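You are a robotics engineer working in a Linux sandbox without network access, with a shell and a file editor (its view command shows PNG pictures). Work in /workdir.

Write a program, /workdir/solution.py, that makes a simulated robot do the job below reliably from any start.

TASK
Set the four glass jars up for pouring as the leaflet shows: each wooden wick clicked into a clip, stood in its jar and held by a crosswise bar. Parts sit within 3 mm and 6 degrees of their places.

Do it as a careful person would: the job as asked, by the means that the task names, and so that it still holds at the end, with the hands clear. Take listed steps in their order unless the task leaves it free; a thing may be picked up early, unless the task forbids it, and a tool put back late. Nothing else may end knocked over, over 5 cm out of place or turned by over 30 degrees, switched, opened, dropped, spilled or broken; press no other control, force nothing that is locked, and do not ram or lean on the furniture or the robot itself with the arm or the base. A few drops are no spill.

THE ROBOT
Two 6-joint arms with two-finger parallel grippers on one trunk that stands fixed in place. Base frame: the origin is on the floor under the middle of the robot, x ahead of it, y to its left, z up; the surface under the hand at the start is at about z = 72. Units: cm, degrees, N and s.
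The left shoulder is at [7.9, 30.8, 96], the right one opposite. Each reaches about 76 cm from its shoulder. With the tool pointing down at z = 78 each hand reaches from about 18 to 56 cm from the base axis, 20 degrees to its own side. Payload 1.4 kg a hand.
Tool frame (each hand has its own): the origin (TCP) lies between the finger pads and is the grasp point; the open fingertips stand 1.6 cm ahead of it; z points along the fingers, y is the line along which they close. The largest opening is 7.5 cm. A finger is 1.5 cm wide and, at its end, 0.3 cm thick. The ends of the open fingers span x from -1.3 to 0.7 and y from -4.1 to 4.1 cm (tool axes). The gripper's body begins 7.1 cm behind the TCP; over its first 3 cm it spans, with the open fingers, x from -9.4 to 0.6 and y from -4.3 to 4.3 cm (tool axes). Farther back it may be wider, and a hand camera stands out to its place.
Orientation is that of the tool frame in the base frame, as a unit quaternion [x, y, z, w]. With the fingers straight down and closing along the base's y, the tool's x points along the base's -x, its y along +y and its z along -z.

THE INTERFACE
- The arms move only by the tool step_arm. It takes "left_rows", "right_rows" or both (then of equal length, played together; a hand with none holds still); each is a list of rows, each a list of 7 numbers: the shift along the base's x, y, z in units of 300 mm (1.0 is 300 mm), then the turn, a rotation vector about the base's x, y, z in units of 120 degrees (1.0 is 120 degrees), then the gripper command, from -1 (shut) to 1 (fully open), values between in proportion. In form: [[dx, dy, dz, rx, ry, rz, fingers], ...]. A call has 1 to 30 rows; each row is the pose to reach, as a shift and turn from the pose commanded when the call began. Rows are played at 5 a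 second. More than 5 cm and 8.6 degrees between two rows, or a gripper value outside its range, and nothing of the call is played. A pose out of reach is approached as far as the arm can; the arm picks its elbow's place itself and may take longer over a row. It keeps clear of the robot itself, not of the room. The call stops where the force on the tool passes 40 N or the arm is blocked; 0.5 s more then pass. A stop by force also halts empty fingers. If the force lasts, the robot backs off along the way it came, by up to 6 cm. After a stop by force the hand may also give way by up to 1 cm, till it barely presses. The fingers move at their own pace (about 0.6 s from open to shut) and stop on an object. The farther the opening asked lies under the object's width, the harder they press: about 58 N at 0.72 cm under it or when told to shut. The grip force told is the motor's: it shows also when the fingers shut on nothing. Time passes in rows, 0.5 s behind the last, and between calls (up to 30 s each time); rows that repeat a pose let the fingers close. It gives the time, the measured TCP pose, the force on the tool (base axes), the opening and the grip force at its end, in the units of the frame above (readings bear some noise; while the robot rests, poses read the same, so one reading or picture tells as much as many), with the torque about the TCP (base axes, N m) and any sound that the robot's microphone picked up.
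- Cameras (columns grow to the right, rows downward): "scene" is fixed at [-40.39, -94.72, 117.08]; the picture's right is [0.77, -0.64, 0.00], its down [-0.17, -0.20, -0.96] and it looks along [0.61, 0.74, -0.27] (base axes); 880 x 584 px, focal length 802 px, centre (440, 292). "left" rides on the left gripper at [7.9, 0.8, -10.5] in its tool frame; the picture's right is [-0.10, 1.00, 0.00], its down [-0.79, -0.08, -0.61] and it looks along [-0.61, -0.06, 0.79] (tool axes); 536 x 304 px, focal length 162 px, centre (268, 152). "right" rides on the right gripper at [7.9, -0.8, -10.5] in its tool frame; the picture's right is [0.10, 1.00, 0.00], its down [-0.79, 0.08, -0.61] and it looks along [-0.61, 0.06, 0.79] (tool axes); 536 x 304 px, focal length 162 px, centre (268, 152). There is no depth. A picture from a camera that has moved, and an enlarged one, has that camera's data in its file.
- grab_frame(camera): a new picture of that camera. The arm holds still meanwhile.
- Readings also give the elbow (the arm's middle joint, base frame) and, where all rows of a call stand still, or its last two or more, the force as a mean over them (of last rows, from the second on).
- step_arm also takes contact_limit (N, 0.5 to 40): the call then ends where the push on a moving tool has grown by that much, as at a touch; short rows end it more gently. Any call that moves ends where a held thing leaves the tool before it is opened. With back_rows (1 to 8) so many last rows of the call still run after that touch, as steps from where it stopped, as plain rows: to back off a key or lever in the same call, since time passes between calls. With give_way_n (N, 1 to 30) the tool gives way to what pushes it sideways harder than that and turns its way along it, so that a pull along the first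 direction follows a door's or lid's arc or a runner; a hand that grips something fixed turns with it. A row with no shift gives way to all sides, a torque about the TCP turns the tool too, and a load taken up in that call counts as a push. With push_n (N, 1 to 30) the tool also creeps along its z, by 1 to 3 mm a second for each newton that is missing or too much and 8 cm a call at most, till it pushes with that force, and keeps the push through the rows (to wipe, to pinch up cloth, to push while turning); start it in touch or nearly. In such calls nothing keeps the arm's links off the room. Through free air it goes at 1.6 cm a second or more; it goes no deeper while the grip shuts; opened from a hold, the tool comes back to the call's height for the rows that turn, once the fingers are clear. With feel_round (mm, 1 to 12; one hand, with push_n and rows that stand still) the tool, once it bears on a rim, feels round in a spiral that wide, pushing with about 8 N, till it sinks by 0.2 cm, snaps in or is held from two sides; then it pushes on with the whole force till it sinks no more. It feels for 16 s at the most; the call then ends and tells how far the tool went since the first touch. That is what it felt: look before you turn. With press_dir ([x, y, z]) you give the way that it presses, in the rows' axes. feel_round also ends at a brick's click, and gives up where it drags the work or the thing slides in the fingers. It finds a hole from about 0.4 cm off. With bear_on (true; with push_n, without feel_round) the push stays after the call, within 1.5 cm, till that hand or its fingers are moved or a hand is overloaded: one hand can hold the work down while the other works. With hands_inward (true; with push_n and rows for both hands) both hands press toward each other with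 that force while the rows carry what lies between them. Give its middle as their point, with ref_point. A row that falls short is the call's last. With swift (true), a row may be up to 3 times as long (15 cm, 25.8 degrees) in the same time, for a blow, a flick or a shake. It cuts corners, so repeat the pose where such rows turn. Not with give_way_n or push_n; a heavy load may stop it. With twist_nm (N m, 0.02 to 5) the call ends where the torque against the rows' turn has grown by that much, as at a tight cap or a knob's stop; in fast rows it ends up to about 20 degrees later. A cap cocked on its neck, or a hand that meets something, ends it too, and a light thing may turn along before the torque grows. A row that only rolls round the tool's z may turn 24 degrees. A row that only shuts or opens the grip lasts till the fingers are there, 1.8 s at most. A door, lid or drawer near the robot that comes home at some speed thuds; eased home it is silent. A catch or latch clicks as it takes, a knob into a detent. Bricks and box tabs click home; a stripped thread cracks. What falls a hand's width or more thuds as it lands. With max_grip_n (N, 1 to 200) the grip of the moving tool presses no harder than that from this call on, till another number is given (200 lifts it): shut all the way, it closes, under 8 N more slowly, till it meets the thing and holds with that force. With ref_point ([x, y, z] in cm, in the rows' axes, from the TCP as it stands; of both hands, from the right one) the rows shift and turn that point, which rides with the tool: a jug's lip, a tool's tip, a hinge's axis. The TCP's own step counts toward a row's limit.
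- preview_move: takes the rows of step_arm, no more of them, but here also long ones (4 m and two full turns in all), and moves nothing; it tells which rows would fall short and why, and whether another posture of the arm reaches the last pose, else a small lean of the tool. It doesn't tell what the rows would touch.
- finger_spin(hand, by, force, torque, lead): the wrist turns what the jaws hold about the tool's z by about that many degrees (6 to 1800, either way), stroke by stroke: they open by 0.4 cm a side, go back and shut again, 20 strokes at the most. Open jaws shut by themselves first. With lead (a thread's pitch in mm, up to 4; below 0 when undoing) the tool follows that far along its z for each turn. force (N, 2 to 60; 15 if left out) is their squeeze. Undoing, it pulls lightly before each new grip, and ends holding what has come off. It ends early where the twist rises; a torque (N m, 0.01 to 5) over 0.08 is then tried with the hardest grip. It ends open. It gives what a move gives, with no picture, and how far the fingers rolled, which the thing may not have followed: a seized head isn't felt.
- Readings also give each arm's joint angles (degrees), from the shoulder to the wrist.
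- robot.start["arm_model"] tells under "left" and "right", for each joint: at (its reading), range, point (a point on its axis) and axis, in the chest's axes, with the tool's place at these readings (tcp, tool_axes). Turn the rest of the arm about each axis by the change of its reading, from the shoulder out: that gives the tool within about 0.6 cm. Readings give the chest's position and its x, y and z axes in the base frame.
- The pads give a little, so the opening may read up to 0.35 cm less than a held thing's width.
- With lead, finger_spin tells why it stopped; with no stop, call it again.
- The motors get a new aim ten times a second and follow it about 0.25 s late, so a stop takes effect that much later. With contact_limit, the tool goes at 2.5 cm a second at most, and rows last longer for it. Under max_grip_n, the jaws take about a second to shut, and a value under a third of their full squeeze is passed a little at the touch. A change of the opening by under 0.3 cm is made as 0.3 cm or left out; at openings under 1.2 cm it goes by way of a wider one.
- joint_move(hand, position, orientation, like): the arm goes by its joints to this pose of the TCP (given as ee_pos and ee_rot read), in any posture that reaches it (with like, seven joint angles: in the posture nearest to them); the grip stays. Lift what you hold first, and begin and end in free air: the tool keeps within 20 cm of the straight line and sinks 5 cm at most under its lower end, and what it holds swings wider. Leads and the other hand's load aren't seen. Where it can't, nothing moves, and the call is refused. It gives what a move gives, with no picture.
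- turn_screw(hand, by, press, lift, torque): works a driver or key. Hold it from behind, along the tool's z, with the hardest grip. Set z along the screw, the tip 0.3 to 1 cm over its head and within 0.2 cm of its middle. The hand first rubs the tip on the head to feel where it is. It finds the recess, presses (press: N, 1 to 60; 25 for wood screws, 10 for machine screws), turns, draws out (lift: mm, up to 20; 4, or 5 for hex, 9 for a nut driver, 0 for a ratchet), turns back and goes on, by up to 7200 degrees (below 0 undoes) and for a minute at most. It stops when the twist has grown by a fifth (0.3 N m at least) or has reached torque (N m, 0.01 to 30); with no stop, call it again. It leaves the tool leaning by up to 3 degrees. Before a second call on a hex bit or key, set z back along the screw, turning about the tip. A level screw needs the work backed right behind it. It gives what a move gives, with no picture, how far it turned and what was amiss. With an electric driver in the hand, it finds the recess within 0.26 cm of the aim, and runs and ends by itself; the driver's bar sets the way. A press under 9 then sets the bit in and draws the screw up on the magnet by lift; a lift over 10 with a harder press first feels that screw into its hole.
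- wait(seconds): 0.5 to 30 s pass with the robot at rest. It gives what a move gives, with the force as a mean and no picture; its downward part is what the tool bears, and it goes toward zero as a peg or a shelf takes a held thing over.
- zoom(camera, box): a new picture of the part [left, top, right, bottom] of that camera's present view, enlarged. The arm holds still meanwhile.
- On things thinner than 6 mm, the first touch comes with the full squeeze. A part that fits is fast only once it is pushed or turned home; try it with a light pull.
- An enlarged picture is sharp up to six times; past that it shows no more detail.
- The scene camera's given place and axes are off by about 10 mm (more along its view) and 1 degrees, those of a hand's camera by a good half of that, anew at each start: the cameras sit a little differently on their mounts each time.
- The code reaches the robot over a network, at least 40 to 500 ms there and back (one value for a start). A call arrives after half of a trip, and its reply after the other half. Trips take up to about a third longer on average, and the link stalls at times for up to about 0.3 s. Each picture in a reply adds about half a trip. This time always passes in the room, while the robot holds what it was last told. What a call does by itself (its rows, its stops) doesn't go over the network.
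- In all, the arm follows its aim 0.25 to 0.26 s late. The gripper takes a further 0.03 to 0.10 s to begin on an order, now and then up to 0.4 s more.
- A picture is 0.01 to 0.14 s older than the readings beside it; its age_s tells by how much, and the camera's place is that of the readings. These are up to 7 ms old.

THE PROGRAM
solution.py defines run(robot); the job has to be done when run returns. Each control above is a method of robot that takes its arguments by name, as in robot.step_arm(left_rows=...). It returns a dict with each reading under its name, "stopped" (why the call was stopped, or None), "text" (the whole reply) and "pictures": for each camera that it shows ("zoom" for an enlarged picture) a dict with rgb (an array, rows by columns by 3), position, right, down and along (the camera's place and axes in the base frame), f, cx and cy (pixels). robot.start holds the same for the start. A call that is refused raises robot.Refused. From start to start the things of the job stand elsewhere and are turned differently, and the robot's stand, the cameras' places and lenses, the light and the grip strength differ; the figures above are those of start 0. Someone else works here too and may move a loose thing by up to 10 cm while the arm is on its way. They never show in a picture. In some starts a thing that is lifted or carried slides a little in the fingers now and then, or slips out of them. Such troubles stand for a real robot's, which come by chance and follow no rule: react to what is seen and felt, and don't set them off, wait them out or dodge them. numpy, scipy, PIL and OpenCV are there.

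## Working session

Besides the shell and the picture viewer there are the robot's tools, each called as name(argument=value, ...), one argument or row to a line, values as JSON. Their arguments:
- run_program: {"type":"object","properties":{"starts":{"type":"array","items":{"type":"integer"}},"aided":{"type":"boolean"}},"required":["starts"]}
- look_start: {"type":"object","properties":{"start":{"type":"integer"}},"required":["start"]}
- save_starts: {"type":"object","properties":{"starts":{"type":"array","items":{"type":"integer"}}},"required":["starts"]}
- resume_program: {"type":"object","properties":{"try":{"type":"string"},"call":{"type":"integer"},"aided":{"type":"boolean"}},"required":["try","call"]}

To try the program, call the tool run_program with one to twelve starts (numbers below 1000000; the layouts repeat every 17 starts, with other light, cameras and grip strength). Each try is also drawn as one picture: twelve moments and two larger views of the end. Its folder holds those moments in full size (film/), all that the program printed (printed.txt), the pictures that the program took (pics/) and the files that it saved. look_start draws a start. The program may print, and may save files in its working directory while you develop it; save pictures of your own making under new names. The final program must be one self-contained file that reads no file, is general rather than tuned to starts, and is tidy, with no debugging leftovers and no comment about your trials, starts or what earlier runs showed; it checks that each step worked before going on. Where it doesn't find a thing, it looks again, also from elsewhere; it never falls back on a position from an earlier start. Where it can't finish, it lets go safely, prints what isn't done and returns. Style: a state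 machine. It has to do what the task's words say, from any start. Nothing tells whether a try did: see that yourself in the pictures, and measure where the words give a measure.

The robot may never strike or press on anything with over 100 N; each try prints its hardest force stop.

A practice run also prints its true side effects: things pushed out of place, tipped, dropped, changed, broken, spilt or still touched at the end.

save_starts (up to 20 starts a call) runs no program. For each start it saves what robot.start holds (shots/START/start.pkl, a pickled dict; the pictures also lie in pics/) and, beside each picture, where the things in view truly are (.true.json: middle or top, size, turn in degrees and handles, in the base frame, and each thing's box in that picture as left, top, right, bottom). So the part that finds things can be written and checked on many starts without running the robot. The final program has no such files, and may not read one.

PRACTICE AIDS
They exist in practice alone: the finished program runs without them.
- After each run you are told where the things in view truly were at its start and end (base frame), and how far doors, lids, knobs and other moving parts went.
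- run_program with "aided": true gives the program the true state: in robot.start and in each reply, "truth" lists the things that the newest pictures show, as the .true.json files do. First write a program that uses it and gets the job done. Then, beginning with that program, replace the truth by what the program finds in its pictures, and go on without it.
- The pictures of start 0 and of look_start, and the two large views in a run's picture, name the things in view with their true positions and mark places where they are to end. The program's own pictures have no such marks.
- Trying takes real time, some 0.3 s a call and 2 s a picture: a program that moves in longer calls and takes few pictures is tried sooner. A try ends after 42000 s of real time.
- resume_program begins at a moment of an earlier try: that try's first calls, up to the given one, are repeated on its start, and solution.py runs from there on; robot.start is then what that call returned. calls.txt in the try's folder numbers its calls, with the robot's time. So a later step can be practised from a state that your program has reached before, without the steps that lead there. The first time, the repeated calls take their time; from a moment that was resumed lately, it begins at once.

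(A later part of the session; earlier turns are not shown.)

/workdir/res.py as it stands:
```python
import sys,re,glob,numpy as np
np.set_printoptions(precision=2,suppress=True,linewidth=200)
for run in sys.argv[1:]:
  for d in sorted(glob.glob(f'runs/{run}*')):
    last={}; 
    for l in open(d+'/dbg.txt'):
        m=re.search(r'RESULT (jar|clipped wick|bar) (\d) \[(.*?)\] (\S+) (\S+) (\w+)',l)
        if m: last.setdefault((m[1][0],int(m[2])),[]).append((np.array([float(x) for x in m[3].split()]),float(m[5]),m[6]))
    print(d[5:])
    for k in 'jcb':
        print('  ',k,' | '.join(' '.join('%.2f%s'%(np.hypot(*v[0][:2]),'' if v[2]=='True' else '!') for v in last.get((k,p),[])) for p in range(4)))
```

run_program(
  starts=[63,64,65,66,67,68,69,70],
)

```text
start 63: the program ran to its end; ended at 1332 s after 1134 calls; force stops 0; side effects: none; picture: runs/035_start63/film.png
truly, at the start (base frame, cm): pouring jig middle [40.2, 26.2, 73.4], turned 74.0 degrees; glass jar middle [36.9, 63.6, 75.8], turned -90.0 degrees; wick clip middle [43.0, 3.6, 73.4], turned 0.0 degrees; centring bar middle [27.9, 5.8, 72.8], turned 86.0 degrees; glass jar middle [36.9, 54.4, 75.8], turned -90.0 degrees; wick clip middle [43.0, -1.8, 73.4], turned 0.0 degrees; centring bar middle [34.7, -1.8, 73.6], turned 0.0 degrees; glass jar middle [46.1, 54.4, 75.8], turned -90.0 degrees; wick clip middle [45.4, -5.1, 73.4], turned 95.0 degrees; centring bar middle [34.7, -7.2, 73.6], turned 0.0 degrees; glass jar middle [46.1, 63.6, 75.8], turned -90.0 degrees; wick clip middle [46.3, -19.5, 72.6], turned -172.0 degrees; centring bar middle [39.3, -14.3, 73.2], turned -108.0 degrees; wooden wick middle [49.0, 3.7, 77.5], turned 0.0 degrees; wooden wick middle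 [49.0, -1.9, 77.5], turned 0.0 degrees; wooden wick middle [49.0, -7.1, 77.5], turned 0.0 degrees
truly, at the end (base frame, cm): pouring jig middle [40.2, 26.2, 73.4], turned 74.0 degrees; glass jar middle [41.4, 30.1, 76.4], turned -84.0 degrees; wick clip middle [43.6, 38.1, 74.1], turned -17.0 degrees; centring bar middle [39.1, 22.4, 79.9], turned 165.0 degrees; glass jar middle [36.9, 14.3, 76.4], turned -106.0 degrees; wick clip middle [41.3, 30.2, 74.1], turned -16.0 degrees; centring bar middle [43.5, 38.2, 79.9], turned -18.0 degrees; glass jar middle [39.0, 22.3, 76.4], turned -107.0 degrees; wick clip middle [39.2, 22.3, 74.2], turned 164.0 degrees; centring bar middle [41.3, 30.2, 79.9], turned -16.0 degrees; glass jar middle [43.5, 38.1, 76.4], turned -125.0 degrees; wick clip middle [37.0, 14.4, 74.1], turned -16.0 degrees; centring bar middle [36.9, 14.3, 79.9], turned -15.0 degrees; wooden wick middle [43.6, 38.1, 78.4], turned -17.0 degrees; wooden wick middle [41.3, 30.2, 78.4], turned -16.0 degrees; wooden wick middle [39.2, 22.3, 78.4], turned -15.0 degrees
the left arm stopped in row 6 (left hand): the held thing left the tool; the commanded pose is now the measured one
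the clipped wick does not sit right
the clipped wick does not sit right
the clipped wick does not sit right
all four jars are set up

start 64: the program ran to its end; ended at 1178 s after 775 calls; force stops 0; side effects: none; picture: runs/035_start64/film.png
truly, at the start (base frame, cm): pouring jig middle [49.6, 7.6, 73.4], turned -104.0 degrees; glass jar middle [46.9, 43.6, 75.8], turned -90.0 degrees; wick clip middle [51.6, -16.6, 73.4], turned 0.0 degrees; centring bar middle [43.3, -16.6, 73.6], turned 0.0 degrees; glass jar middle [46.9, 34.4, 75.8], turned -90.0 degrees; wick clip middle [51.6, -22.0, 73.4], turned 0.0 degrees; centring bar middle [43.3, -22.0, 73.6], turned 0.0 degrees; glass jar middle [56.1, 34.4, 75.8], turned -90.0 degrees; wick clip middle [51.6, -27.4, 73.4], turned 0.0 degrees; centring bar middle [43.3, -27.4, 73.6], turned 0.0 degrees; glass jar middle [56.1, 43.6, 75.8], turned -90.0 degrees; wick clip middle [51.6, -32.8, 73.4], turned 0.0 degrees; centring bar middle [46.9, -34.3, 73.2], turned -76.0 degrees; wooden wick middle [57.6, -16.5, 77.5], turned 0.0 degrees; wooden wick middle [57.6, -22.1, 77.5], turned 0.0 degrees; wooden wick middle [57.6, -27.3, 77.5], turned 0.0 degrees
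truly, at the end (base frame, cm): pouring jig middle [49.6, 7.6, 73.4], turned -104.0 degrees; glass jar middle [50.7, 11.6, 76.4], turned -105.0 degrees; wick clip middle [52.8, 19.5, 74.1], turned -15.0 degrees; centring bar middle [52.7, 19.5, 79.9], turned 165.0 degrees; glass jar middle [46.6, -4.3, 76.4], turned -85.0 degrees; wick clip middle [50.5, 11.6, 74.1], turned -14.0 degrees; centring bar middle [50.6, 11.6, 79.9], turned -14.0 degrees; glass jar middle [48.6, 3.7, 76.4], turned -105.0 degrees; wick clip middle [48.6, 3.6, 74.2], turned -16.0 degrees; centring bar middle [48.5, 3.5, 79.9], turned -15.0 degrees; glass jar middle [52.7, 19.5, 76.4], turned -85.0 degrees; wick clip middle [46.6, -4.2, 74.2], turned -14.0 degrees; centring bar middle [46.5, -4.3, 79.9], turned -14.0 degrees; wooden wick middle [52.8, 19.5, 78.4], turned -15.0 degrees; wooden wick middle [50.5, 11.6, 78.4], turned -14.0 degrees; wooden wick middle [48.6, 3.6, 78.4], turned -15.0 degrees
all four jars are set up

start 65: the program ran to its end; ended at 1013 s after 722 calls; force stops 0; side effects: none; picture: runs/035_start65/film.png
truly, at the start (base frame, cm): pouring jig middle [48.7, 9.4, 73.4], turned -97.0 degrees; glass jar middle [46.9, 43.6, 75.8], turned -90.0 degrees; wick clip middle [52.8, -14.3, 73.4], turned 28.0 degrees; centring bar middle [40.9, -16.6, 73.2], turned -177.0 degrees; glass jar middle [46.9, 34.4, 75.8], turned -90.0 degrees; wick clip middle [51.7, -23.0, 73.4], turned 106.0 degrees; centring bar middle [44.7, -21.8, 73.6], turned 0.0 degrees; glass jar middle [56.1, 34.4, 75.8], turned -90.0 degrees; wick clip middle [53.0, -27.2, 73.4], turned 0.0 degrees; centring bar middle [44.7, -27.2, 73.6], turned 0.0 degrees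; glass jar middle [56.1, 43.6, 75.8], turned -90.0 degrees; wick clip middle [45.7, -38.1, 72.6], turned 153.0 degrees; centring bar middle [42.9, -33.2, 73.6], turned 0.0 degrees; wooden wick middle [59.0, -16.3, 77.5], turned 0.0 degrees; wooden wick middle [59.0, -21.9, 77.5], turned 0.0 degrees; wooden wick middle [59.0, -27.1, 77.5], turned 0.0 degrees
truly, at the end (base frame, cm): pouring jig middle [48.7, 9.4, 73.4], turned -97.0 degrees; glass jar middle [49.3, 13.5, 76.4], turned -97.0 degrees; wick clip middle [50.3, 21.6, 74.1], turned 172.0 degrees; centring bar middle [47.1, -2.9, 79.9], turned 173.0 degrees; glass jar middle [47.2, -2.7, 76.4], turned -177.0 degrees; wick clip middle [48.4, 5.4, 74.1], turned 173.0 degrees; centring bar middle [50.2, 21.6, 79.9], turned 171.0 degrees; glass jar middle [48.3, 5.3, 76.4], turned -157.0 degrees; wick clip middle [49.2, 13.4, 74.1], turned 172.0 degrees; centring bar middle [49.2, 13.5, 79.9], turned 171.0 degrees; centring bar middle [48.3, 5.4, 79.9], turned -8.0 degrees; wooden wick middle [50.3, 21.6, 78.4], turned 172.0 degrees; wooden wick middle [49.2, 13.4, 78.4], turned 172.0 degrees; wooden wick middle [48.4, 5.4, 78.4], turned -7.0 degrees; wooden wick middle [47.3, -2.9, 78.4], turned -7.0 degrees; jar tray middle [51.5, 39.0, 72.6], turned -90.0 degrees
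all four jars are set up

start 66: the program ran to its end; ended at 880 s after 716 calls; force stops 0; side effects: none; picture: runs/035_start66/film.png
truly, at the start (base frame, cm): pouring jig middle [51.6, 19.2, 73.4], turned -92.0 degrees; glass jar middle [46.9, 53.6, 75.8], turned -90.0 degrees; wick clip middle [49.2, -5.2, 73.4], turned -14.0 degrees; centring bar middle [40.7, -6.7, 73.2], turned 5.0 degrees; glass jar middle [46.9, 44.4, 75.8], turned -90.0 degrees; wick clip middle [55.5, -11.0, 73.4], turned 49.0 degrees; centring bar middle [44.7, -11.8, 73.6], turned 0.0 degrees; glass jar middle [56.1, 44.4, 75.8], turned -90.0 degrees; wick clip middle [51.0, -17.3, 73.4], turned -167.0 degrees; centring bar middle [44.7, -17.2, 73.6], turned 0.0 degrees; glass jar middle [56.1, 53.6, 75.8], turned -90.0 degrees; wick clip middle [47.3, -29.5, 72.6], turned 118.0 degrees; centring bar middle [40.0, -26.0, 73.2], turned -83.0 degrees; wooden wick middle [59.0, -6.3, 77.5], turned 0.0 degrees; wooden wick middle [59.0, -11.9, 77.5], turned 0.0 degrees; wooden wick middle [59.0, -17.1, 77.5], turned 0.0 degrees
truly, at the end (base frame, cm): pouring jig middle [51.6, 19.2, 73.4], turned -92.0 degrees; glass jar middle [51.7, 23.3, 76.4], turned -93.0 degrees; wick clip middle [52.2, 31.4, 74.1], turned -3.0 degrees; centring bar middle [51.6, 23.2, 79.9], turned -3.0 degrees; glass jar middle [51.0, 6.9, 76.4], turned -112.0 degrees; wick clip middle [51.7, 23.3, 74.1], turned -3.0 degrees; centring bar middle [52.1, 31.5, 79.9], turned -3.0 degrees; glass jar middle [51.4, 15.1, 76.4], turned -113.0 degrees; wick clip middle [51.5, 15.0, 74.2], turned 178.0 degrees; centring bar middle [51.3, 15.0, 79.9], turned -4.0 degrees; glass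 jar middle [52.0, 31.5, 76.4], turned -112.0 degrees; wick clip middle [51.0, 6.9, 74.1], turned 178.0 degrees; centring bar middle [50.9, 6.8, 79.9], turned -2.0 degrees; wooden wick middle [51.0, 6.9, 78.4], turned -2.0 degrees; wooden wick middle [51.5, 15.0, 78.4], turned -4.0 degrees; wooden wick middle [52.2, 31.4, 78.4], turned -3.0 degrees
a bar is not where it was
all four jars are set up

start 67: the program ran to its end; ended at 943 s after 702 calls; force stops 0; side effects: none; picture: runs/035_start67/film.png
truly, at the start (base frame, cm): pouring jig middle [49.3, 21.3, 73.4], turned -100.0 degrees; glass jar middle [46.9, 58.6, 75.8], turned -90.0 degrees; wick clip middle [50.3, -1.7, 73.4], turned -41.0 degrees; centring bar middle [43.5, -0.8, 73.6], turned 1.0 degrees; glass jar middle [46.9, 49.4, 75.8], turned -90.0 degrees; wick clip middle [53.0, -6.8, 73.4], turned 0.0 degrees; centring bar middle [44.7, -6.8, 73.6], turned 0.0 degrees; glass jar middle [56.1, 49.4, 75.8], turned -90.0 degrees; wick clip middle [53.0, -12.2, 73.4], turned 0.0 degrees; centring bar middle [44.7, -12.2, 73.6], turned 0.0 degrees; glass jar middle [56.1, 58.6, 75.8], turned -90.0 degrees; wick clip middle [48.1, -17.6, 73.4], turned -58.0 degrees; centring bar middle [42.5, -22.4, 73.2], turned 104.0 degrees; wooden wick middle [59.0, -1.3, 77.5], turned 0.0 degrees; wooden wick middle [59.0, -6.9, 77.5], turned 0.0 degrees; wooden wick middle [59.0, -12.1, 77.5], turned 0.0 degrees
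truly, at the end (base frame, cm): pouring jig middle [49.3, 21.3, 73.4], turned -100.0 degrees; glass jar middle [50.1, 25.3, 76.4], turned -179.0 degrees; wick clip middle [47.2, 9.2, 74.2], turned -10.0 degrees; centring bar middle [51.4, 33.4, 79.9], turned -10.0 degrees; glass jar middle [47.1, 9.2, 76.4], turned -112.0 degrees; wick clip middle [51.6, 33.4, 74.1], turned -10.0 degrees; centring bar middle [50.0, 25.4, 79.9], turned -8.0 degrees; glass jar middle [48.6, 17.3, 76.4], turned -140.0 degrees; wick clip middle [50.1, 25.4, 74.1], turned -10.0 degrees; centring bar middle [48.6, 17.3, 79.9], turned -10.0 degrees; glass jar middle [51.4, 33.5, 76.4], turned -120.0 degrees; wick clip middle [48.6, 17.4, 74.1], turned -10.0 degrees; centring bar middle [47.1, 9.2, 79.9], turned 171.0 degrees; wooden wick middle [47.2, 9.2, 78.4], turned -10.0 degrees; wooden wick middle [48.6, 17.4, 78.4], turned -9.0 degrees; wooden wick middle [50.1, 25.4, 78.4], turned -10.0 degrees
all four jars are set up

start 68: the program ran to its end; ended at 911 s after 714 calls; force stops 0; side effects: none; picture: runs/035_start68/film.png
truly, at the start (base frame, cm): pouring jig middle [44.3, 13.1, 73.4], turned -95.0 degrees; glass jar middle [36.9, 48.6, 75.8], turned -90.0 degrees; wick clip middle [43.0, -11.4, 73.4], turned 0.0 degrees; centring bar middle [27.7, -6.7, 72.8], turned 89.0 degrees; glass jar middle [36.9, 39.4, 75.8], turned -90.0 degrees; wick clip middle [43.0, -16.8, 73.4], turned 0.0 degrees; centring bar middle [34.7, -16.8, 73.6], turned 0.0 degrees; glass jar middle [46.1, 39.4, 75.8], turned -90.0 degrees; wick clip middle [43.0, -22.2, 73.4], turned 0.0 degrees; centring bar middle [34.7, -22.2, 73.6], turned 0.0 degrees; glass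 jar middle [46.1, 48.6, 75.8], turned -90.0 degrees; wick clip middle [43.0, -27.6, 73.4], turned 0.0 degrees; centring bar middle [35.4, -29.8, 73.6], turned 36.0 degrees; wooden wick middle [49.0, -11.3, 77.5], turned 0.0 degrees; wooden wick middle [49.0, -16.9, 77.5], turned 0.0 degrees; wooden wick middle [49.0, -22.1, 77.5], turned 0.0 degrees
truly, at the end (base frame, cm): pouring jig middle [44.3, 13.1, 73.4], turned -95.0 degrees; glass jar middle [45.3, 25.3, 76.4], turned -175.0 degrees; wick clip middle [45.4, 25.3, 74.1], turned -4.0 degrees; centring bar middle [45.4, 25.4, 79.9], turned 175.0 degrees; glass jar middle [43.9, 9.1, 76.4], turned 145.0 degrees; wick clip middle [44.7, 17.2, 74.1], turned -7.0 degrees; centring bar middle [44.6, 17.1, 79.9], turned -7.0 degrees; glass jar middle [43.1, 0.9, 76.4], turned -135.0 degrees; wick clip middle [44.0, 9.0, 74.1], turned -5.0 degrees; centring bar middle [43.9, 9.0, 79.9], turned -6.0 degrees; glass jar middle [44.6, 17.2, 76.4], turned -138.0 degrees; wick clip middle [43.3, 0.8, 74.1], turned -5.0 degrees; centring bar middle [43.2, 0.9, 79.9], turned -5.0 degrees; wooden wick middle [45.4, 25.3, 78.4], turned -4.0 degrees; wooden wick middle [44.7, 17.2, 78.4], turned -7.0 degrees; wooden wick middle [44.0, 9.0, 78.4], turned -5.0 degrees
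a bar is not where it was
all four jars are set up

start 69: the program ran to its end; ended at 1176 s after 761 calls; force stops 0; side effects: none; picture: runs/035_start69/film.png
truly, at the start (base frame, cm): pouring jig middle [48.8, 9.6, 73.4], turned -88.0 degrees; glass jar middle [46.9, 43.6, 75.8], turned -90.0 degrees; wick clip middle [52.6, -15.4, 73.4], turned -56.0 degrees; centring bar middle [40.7, -14.3, 73.2], turned 105.0 degrees; glass jar middle [46.9, 34.4, 75.8], turned -90.0 degrees; wick clip middle [48.6, -22.3, 73.4], turned -8.0 degrees; centring bar middle [39.6, -21.8, 73.2], turned -13.0 degrees; glass jar middle [54.6, 35.1, 75.8], turned -157.0 degrees; wick clip middle [53.9, -26.1, 73.4], turned -73.0 degrees; centring bar middle [44.7, -27.2, 73.6], turned 0.0 degrees; glass jar middle [56.1, 43.6, 75.8], turned -90.0 degrees; wick clip middle [58.7, -37.2, 72.6], turned -147.0 degrees; centring bar middle [42.3, -37.4, 73.1], turned 177.0 degrees; wooden wick middle [59.0, -16.3, 77.5], turned 0.0 degrees; wooden wick middle [59.0, -21.9, 77.5], turned 0.0 degrees; wooden wick middle [59.0, -27.1, 77.5], turned 0.0 degrees
truly, at the end (base frame, cm): pouring jig middle [48.8, 9.6, 73.4], turned -88.0 degrees; glass jar middle [48.6, 13.7, 76.4], turned -148.0 degrees; wick clip middle [48.7, 13.8, 74.2], turned 1.0 degrees; centring bar middle [48.4, 21.9, 79.9], turned 180.0 degrees; glass jar middle [49.2, -2.6, 76.4], turned -168.0 degrees; wick clip middle [48.4, 21.9, 74.1], turned 0.0 degrees; centring bar middle [49.0, 5.5, 79.9], turned 2.0 degrees; glass jar middle [49.0, 5.5, 76.4], turned 145.0 degrees; wick clip middle [48.9, 5.5, 74.1], turned 2.0 degrees; centring bar middle [48.7, 13.9, 79.9],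 turned -179.0 degrees; glass jar middle [48.4, 21.9, 76.4], turned -108.0 degrees; wick clip middle [49.3, -2.6, 74.1], turned -177.0 degrees; centring bar middle [49.3, -2.7, 79.9], turned -178.0 degrees; wooden wick middle [48.4, 21.9, 78.4], turned 0.0 degrees; wooden wick middle [48.7, 13.8, 78.4], turned 1.0 degrees; wooden wick middle [48.9, 5.5, 78.4], turned 2.0 degrees
all four jars are set up

start 70: the program ran to its end; ended at 1171 s after 721 calls; force stops 0; side effects: none; picture: runs/035_start70/film.png
truly, at the start (base frame, cm): pouring jig middle [44.2, 8.1, 73.4], turned 99.0 degrees; glass jar middle [41.9, 43.6, 75.8], turned -90.0 degrees; wick clip middle [47.1, -15.6, 73.4], turned -1.0 degrees; centring bar middle [38.8, -15.4, 73.6], turned -1.0 degrees; glass jar middle [41.9, 34.4, 75.8], turned -90.0 degrees; wick clip middle [47.0, -21.0, 73.4], turned -1.0 degrees; centring bar middle [38.7, -20.8, 73.6], turned -1.0 degrees; glass jar middle [49.4, 35.4, 75.8], turned 14.0 degrees; wick clip middle [46.9, -26.4, 73.4], turned -1.0 degrees; centring bar middle [38.6, -26.2, 73.6], turned -1.0 degrees; glass jar middle [51.1, 43.6, 75.8], turned -90.0 degrees; wick clip middle [51.8, -39.3, 72.6], turned 40.0 degrees; centring bar middle [38.5, -31.6, 73.6], turned -1.0 degrees; wooden wick middle [53.1, -15.6, 77.5], turned -1.0 degrees; wooden wick middle [53.0, -21.2, 77.5], turned -1.0 degrees; wooden wick middle [52.9, -26.4, 77.5], turned -1.0 degrees
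truly, at the end (base frame, cm): pouring jig middle [44.2, 8.1, 73.4], turned 99.0 degrees; glass jar middle [43.5, 12.1, 76.4], turned -119.0 degrees; centring bar middle [46.0, -4.1, 79.9], turned 9.0 degrees; glass jar middle [44.9, 4.1, 76.4], turned -100.0 degrees; wick clip middle [43.6, 12.2, 74.1], turned 10.0 degrees; centring bar middle [42.2, 20.2, 79.9], turned -171.0 degrees; glass jar middle [46.1, -4.0, 76.4], turned -54.0 degrees; wick clip middle [44.9, 4.1, 74.1], turned 9.0 degrees; centring bar middle [43.5, 12.2, 79.9], turned -171.0 degrees; glass jar middle [42.2, 20.2, 76.4], turned -141.0 degrees; wick clip middle [46.2, -4.0, 74.2], turned 8.0 degrees; centring bar middle [44.8, 4.0, 79.9], turned 10.0 degrees; wooden wick middle [42.3, 20.2, 78.4], turned 9.0 degrees; wooden wick middle [43.6, 12.2, 78.4], turned 10.0 degrees; wooden wick middle [44.9, 4.1, 78.4], turned 9.0 degrees; wooden wick middle [46.2, -4.0, 78.4], turned 8.0 degrees
all four jars are set up
```

```bash
cd /workdir && ls && python3 res.py 035 2>&1 | tail -40; grep -h TROUBLE runs/035*/dbg.txt | head -30
```

```text
__pycache__
an_anchor.py
an_bar.py
an_bar2.py
an_click.py
an_ident.py
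an_ident2.py
an_kin.py
an_kin2.py
an_kin3.py
an_move.py
an_slide.py
build.sh
dev.py
dm.py
dz.py
e1.py
ed.py
f_fing.py
f_fing2.py
f_fing3.py
f_jar.py
f_jig.py
f_jig2.py
f_parts.py
f_rack.py
jar2.py
jar3.py
jar4.py
jar_test.py
lay.py
lie_test.py
mont.py
old
ov.py
path_test.py
pics
plan_test.py
res.py
runs
scan_test.py
sheet.py
shots
slit2.py
slit_test.py
solution.py
src
st.py
start0
t1.py
t2.py
t_edge.py
t_load.py
t_sp.py
t_stalk.py
tip_test.py
v
035_start63
   j 0.05 0.06 | 0.03 0.05 | 0.02 0.01 | 0.06
   c 0.24! 0.25! 0.12 0.12 0.08 0.10 | 0.93! 0.94! 0.08 0.08 0.05 0.05 | 0.25! 0.25! 0.10 0.11 0.13 0.12 | 0.12 0.05 0.05 0.06
   b 0.13 0.13 | 0.10 0.11 | 0.21 0.21 | 0.11 0.10
035_start64
   j 0.03 | 0.01 | 0.04 | 0.13
   c 0.11 0.13 0.11 0.10 | 0.11 0.13 0.14 0.14 | 0.17 0.18 0.06 0.07 | 0.08 0.08 0.07 0.06
   b 0.07 0.09 | 0.07 0.07 | 0.17 0.18 | 0.05 0.06
035_start65
   j 0.04 | 0.11 | 0.07 | 0.09
   c 0.08 0.08 0.06 0.06 | 0.06 0.06 0.05 0.05 | 0.10 0.09 0.09 0.08 | 0.10 0.11 0.10 0.10
   b 0.10 0.10 | 0.02 0.02 | 0.12 0.09 | 0.21 0.21
035_start66
   j 0.02 | 0.04 | 0.07 | 0.10
   c 0.13 0.12 0.17 0.12 | 0.01 0.01 0.01 0.04 | 0.10 0.06 0.06 0.04 | 0.13 0.14 0.11 0.12
   b 0.20 0.02 | 0.09 0.09 | 0.06 0.08 | 0.20 0.12
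035_start67
   j 0.04 | 0.05 | 0.09 | 0.11
   c 0.16 0.16 0.15 0.12 | 0.04 0.04 0.03 0.03 | 0.07 0.06 0.12 0.13 | 0.12 0.11 0.10 0.10
   b 0.04 0.04 | 0.07 0.06 | 0.04 0.06 | 0.11 0.08
035_start68
   j 0.06 | 0.05 | 0.04 | 0.07
   c 0.09 0.07 0.05 0.03 | 0.09 0.10 0.08 0.07 | 0.09 0.07 0.07 0.07 | 0.09 0.09 0.09 0.09
   b 0.05 0.04 | 0.03 0.04 | 0.07 0.08 | 0.04 0.04
035_start69
   j 0.02 | 0.08 | 0.09 | 0.04
   c 0.01 0.01 0.01 0.01 | 0.00 0.01 0.06 0.06 | 0.19 0.17 0.09 0.08 | 0.08 0.09 0.09 0.10
   b 0.04 0.06 | 0.20 0.19 | 0.03 0.03 | 0.06 0.08
035_start70
   j 0.04 | 0.04 | 0.08 | 0.09
   c 0.09 0.09 0.09 0.08 | 0.09 0.10 0.11 0.08 | 0.09 0.11 0.11 0.09 | 0.10 0.12 0.09 0.09
   b 0.07 0.08 | 0.06 0.06 | 0.06 0.03 | 0.11 0.10
[42 c76] TROUBLE the left arm stopped in row 6 (left hand): the held thing left the tool; the commanded pose is now the measured one
[156 c318] TROUBLE the clipped wick does not sit right
[241 c520] TROUBLE the clipped wick does not sit right
[335 c749] TROUBLE the clipped wick does not sit right
[317 c620] TROUBLE a bar is not where it was
[300 c616] TROUBLE a bar is not where it was
```

```bash
cd /workdir && wc -l src/* && cat build.sh
```

```text
   221 src/arm.py
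    30 src/dbg.py
   148 src/geo.py
   112 src/hand.py
   599 src/job.py
   299 src/models.py
   296 src/scene.py
   231 src/shape.py
   262 src/sight.py
    38 src/t_body.py
    17 src/t_hyst.py
    32 src/t_ident.py
    18 src/t_j4.py
    22 src/t_kin.py
    19 src/t_lie.py
    50 src/t_move.py
    39 src/t_pics.py
    29 src/t_pics2.py
    18 src/t_ring.py
    20 src/t_snap.py
    26 src/t_survey.py
     5 src/t_tie.py
    68 src/t_wick.py
    54 src/view.py
  2653 total
#!/bin/bash
# ./build.sh [extra parts]  : debug build;   ./build.sh final : stripped build
cd /workdir; P="geo arm view shape models hand scene sight job"
if [ "$1" = final ]; then for p in $P; do grep -v '#D$' src/$p.py; done > solution.py
else for p in $P dbg "$@"; do cat src/$p.py; done > solution.py; fi
python3 -m py_compile solution.py
```

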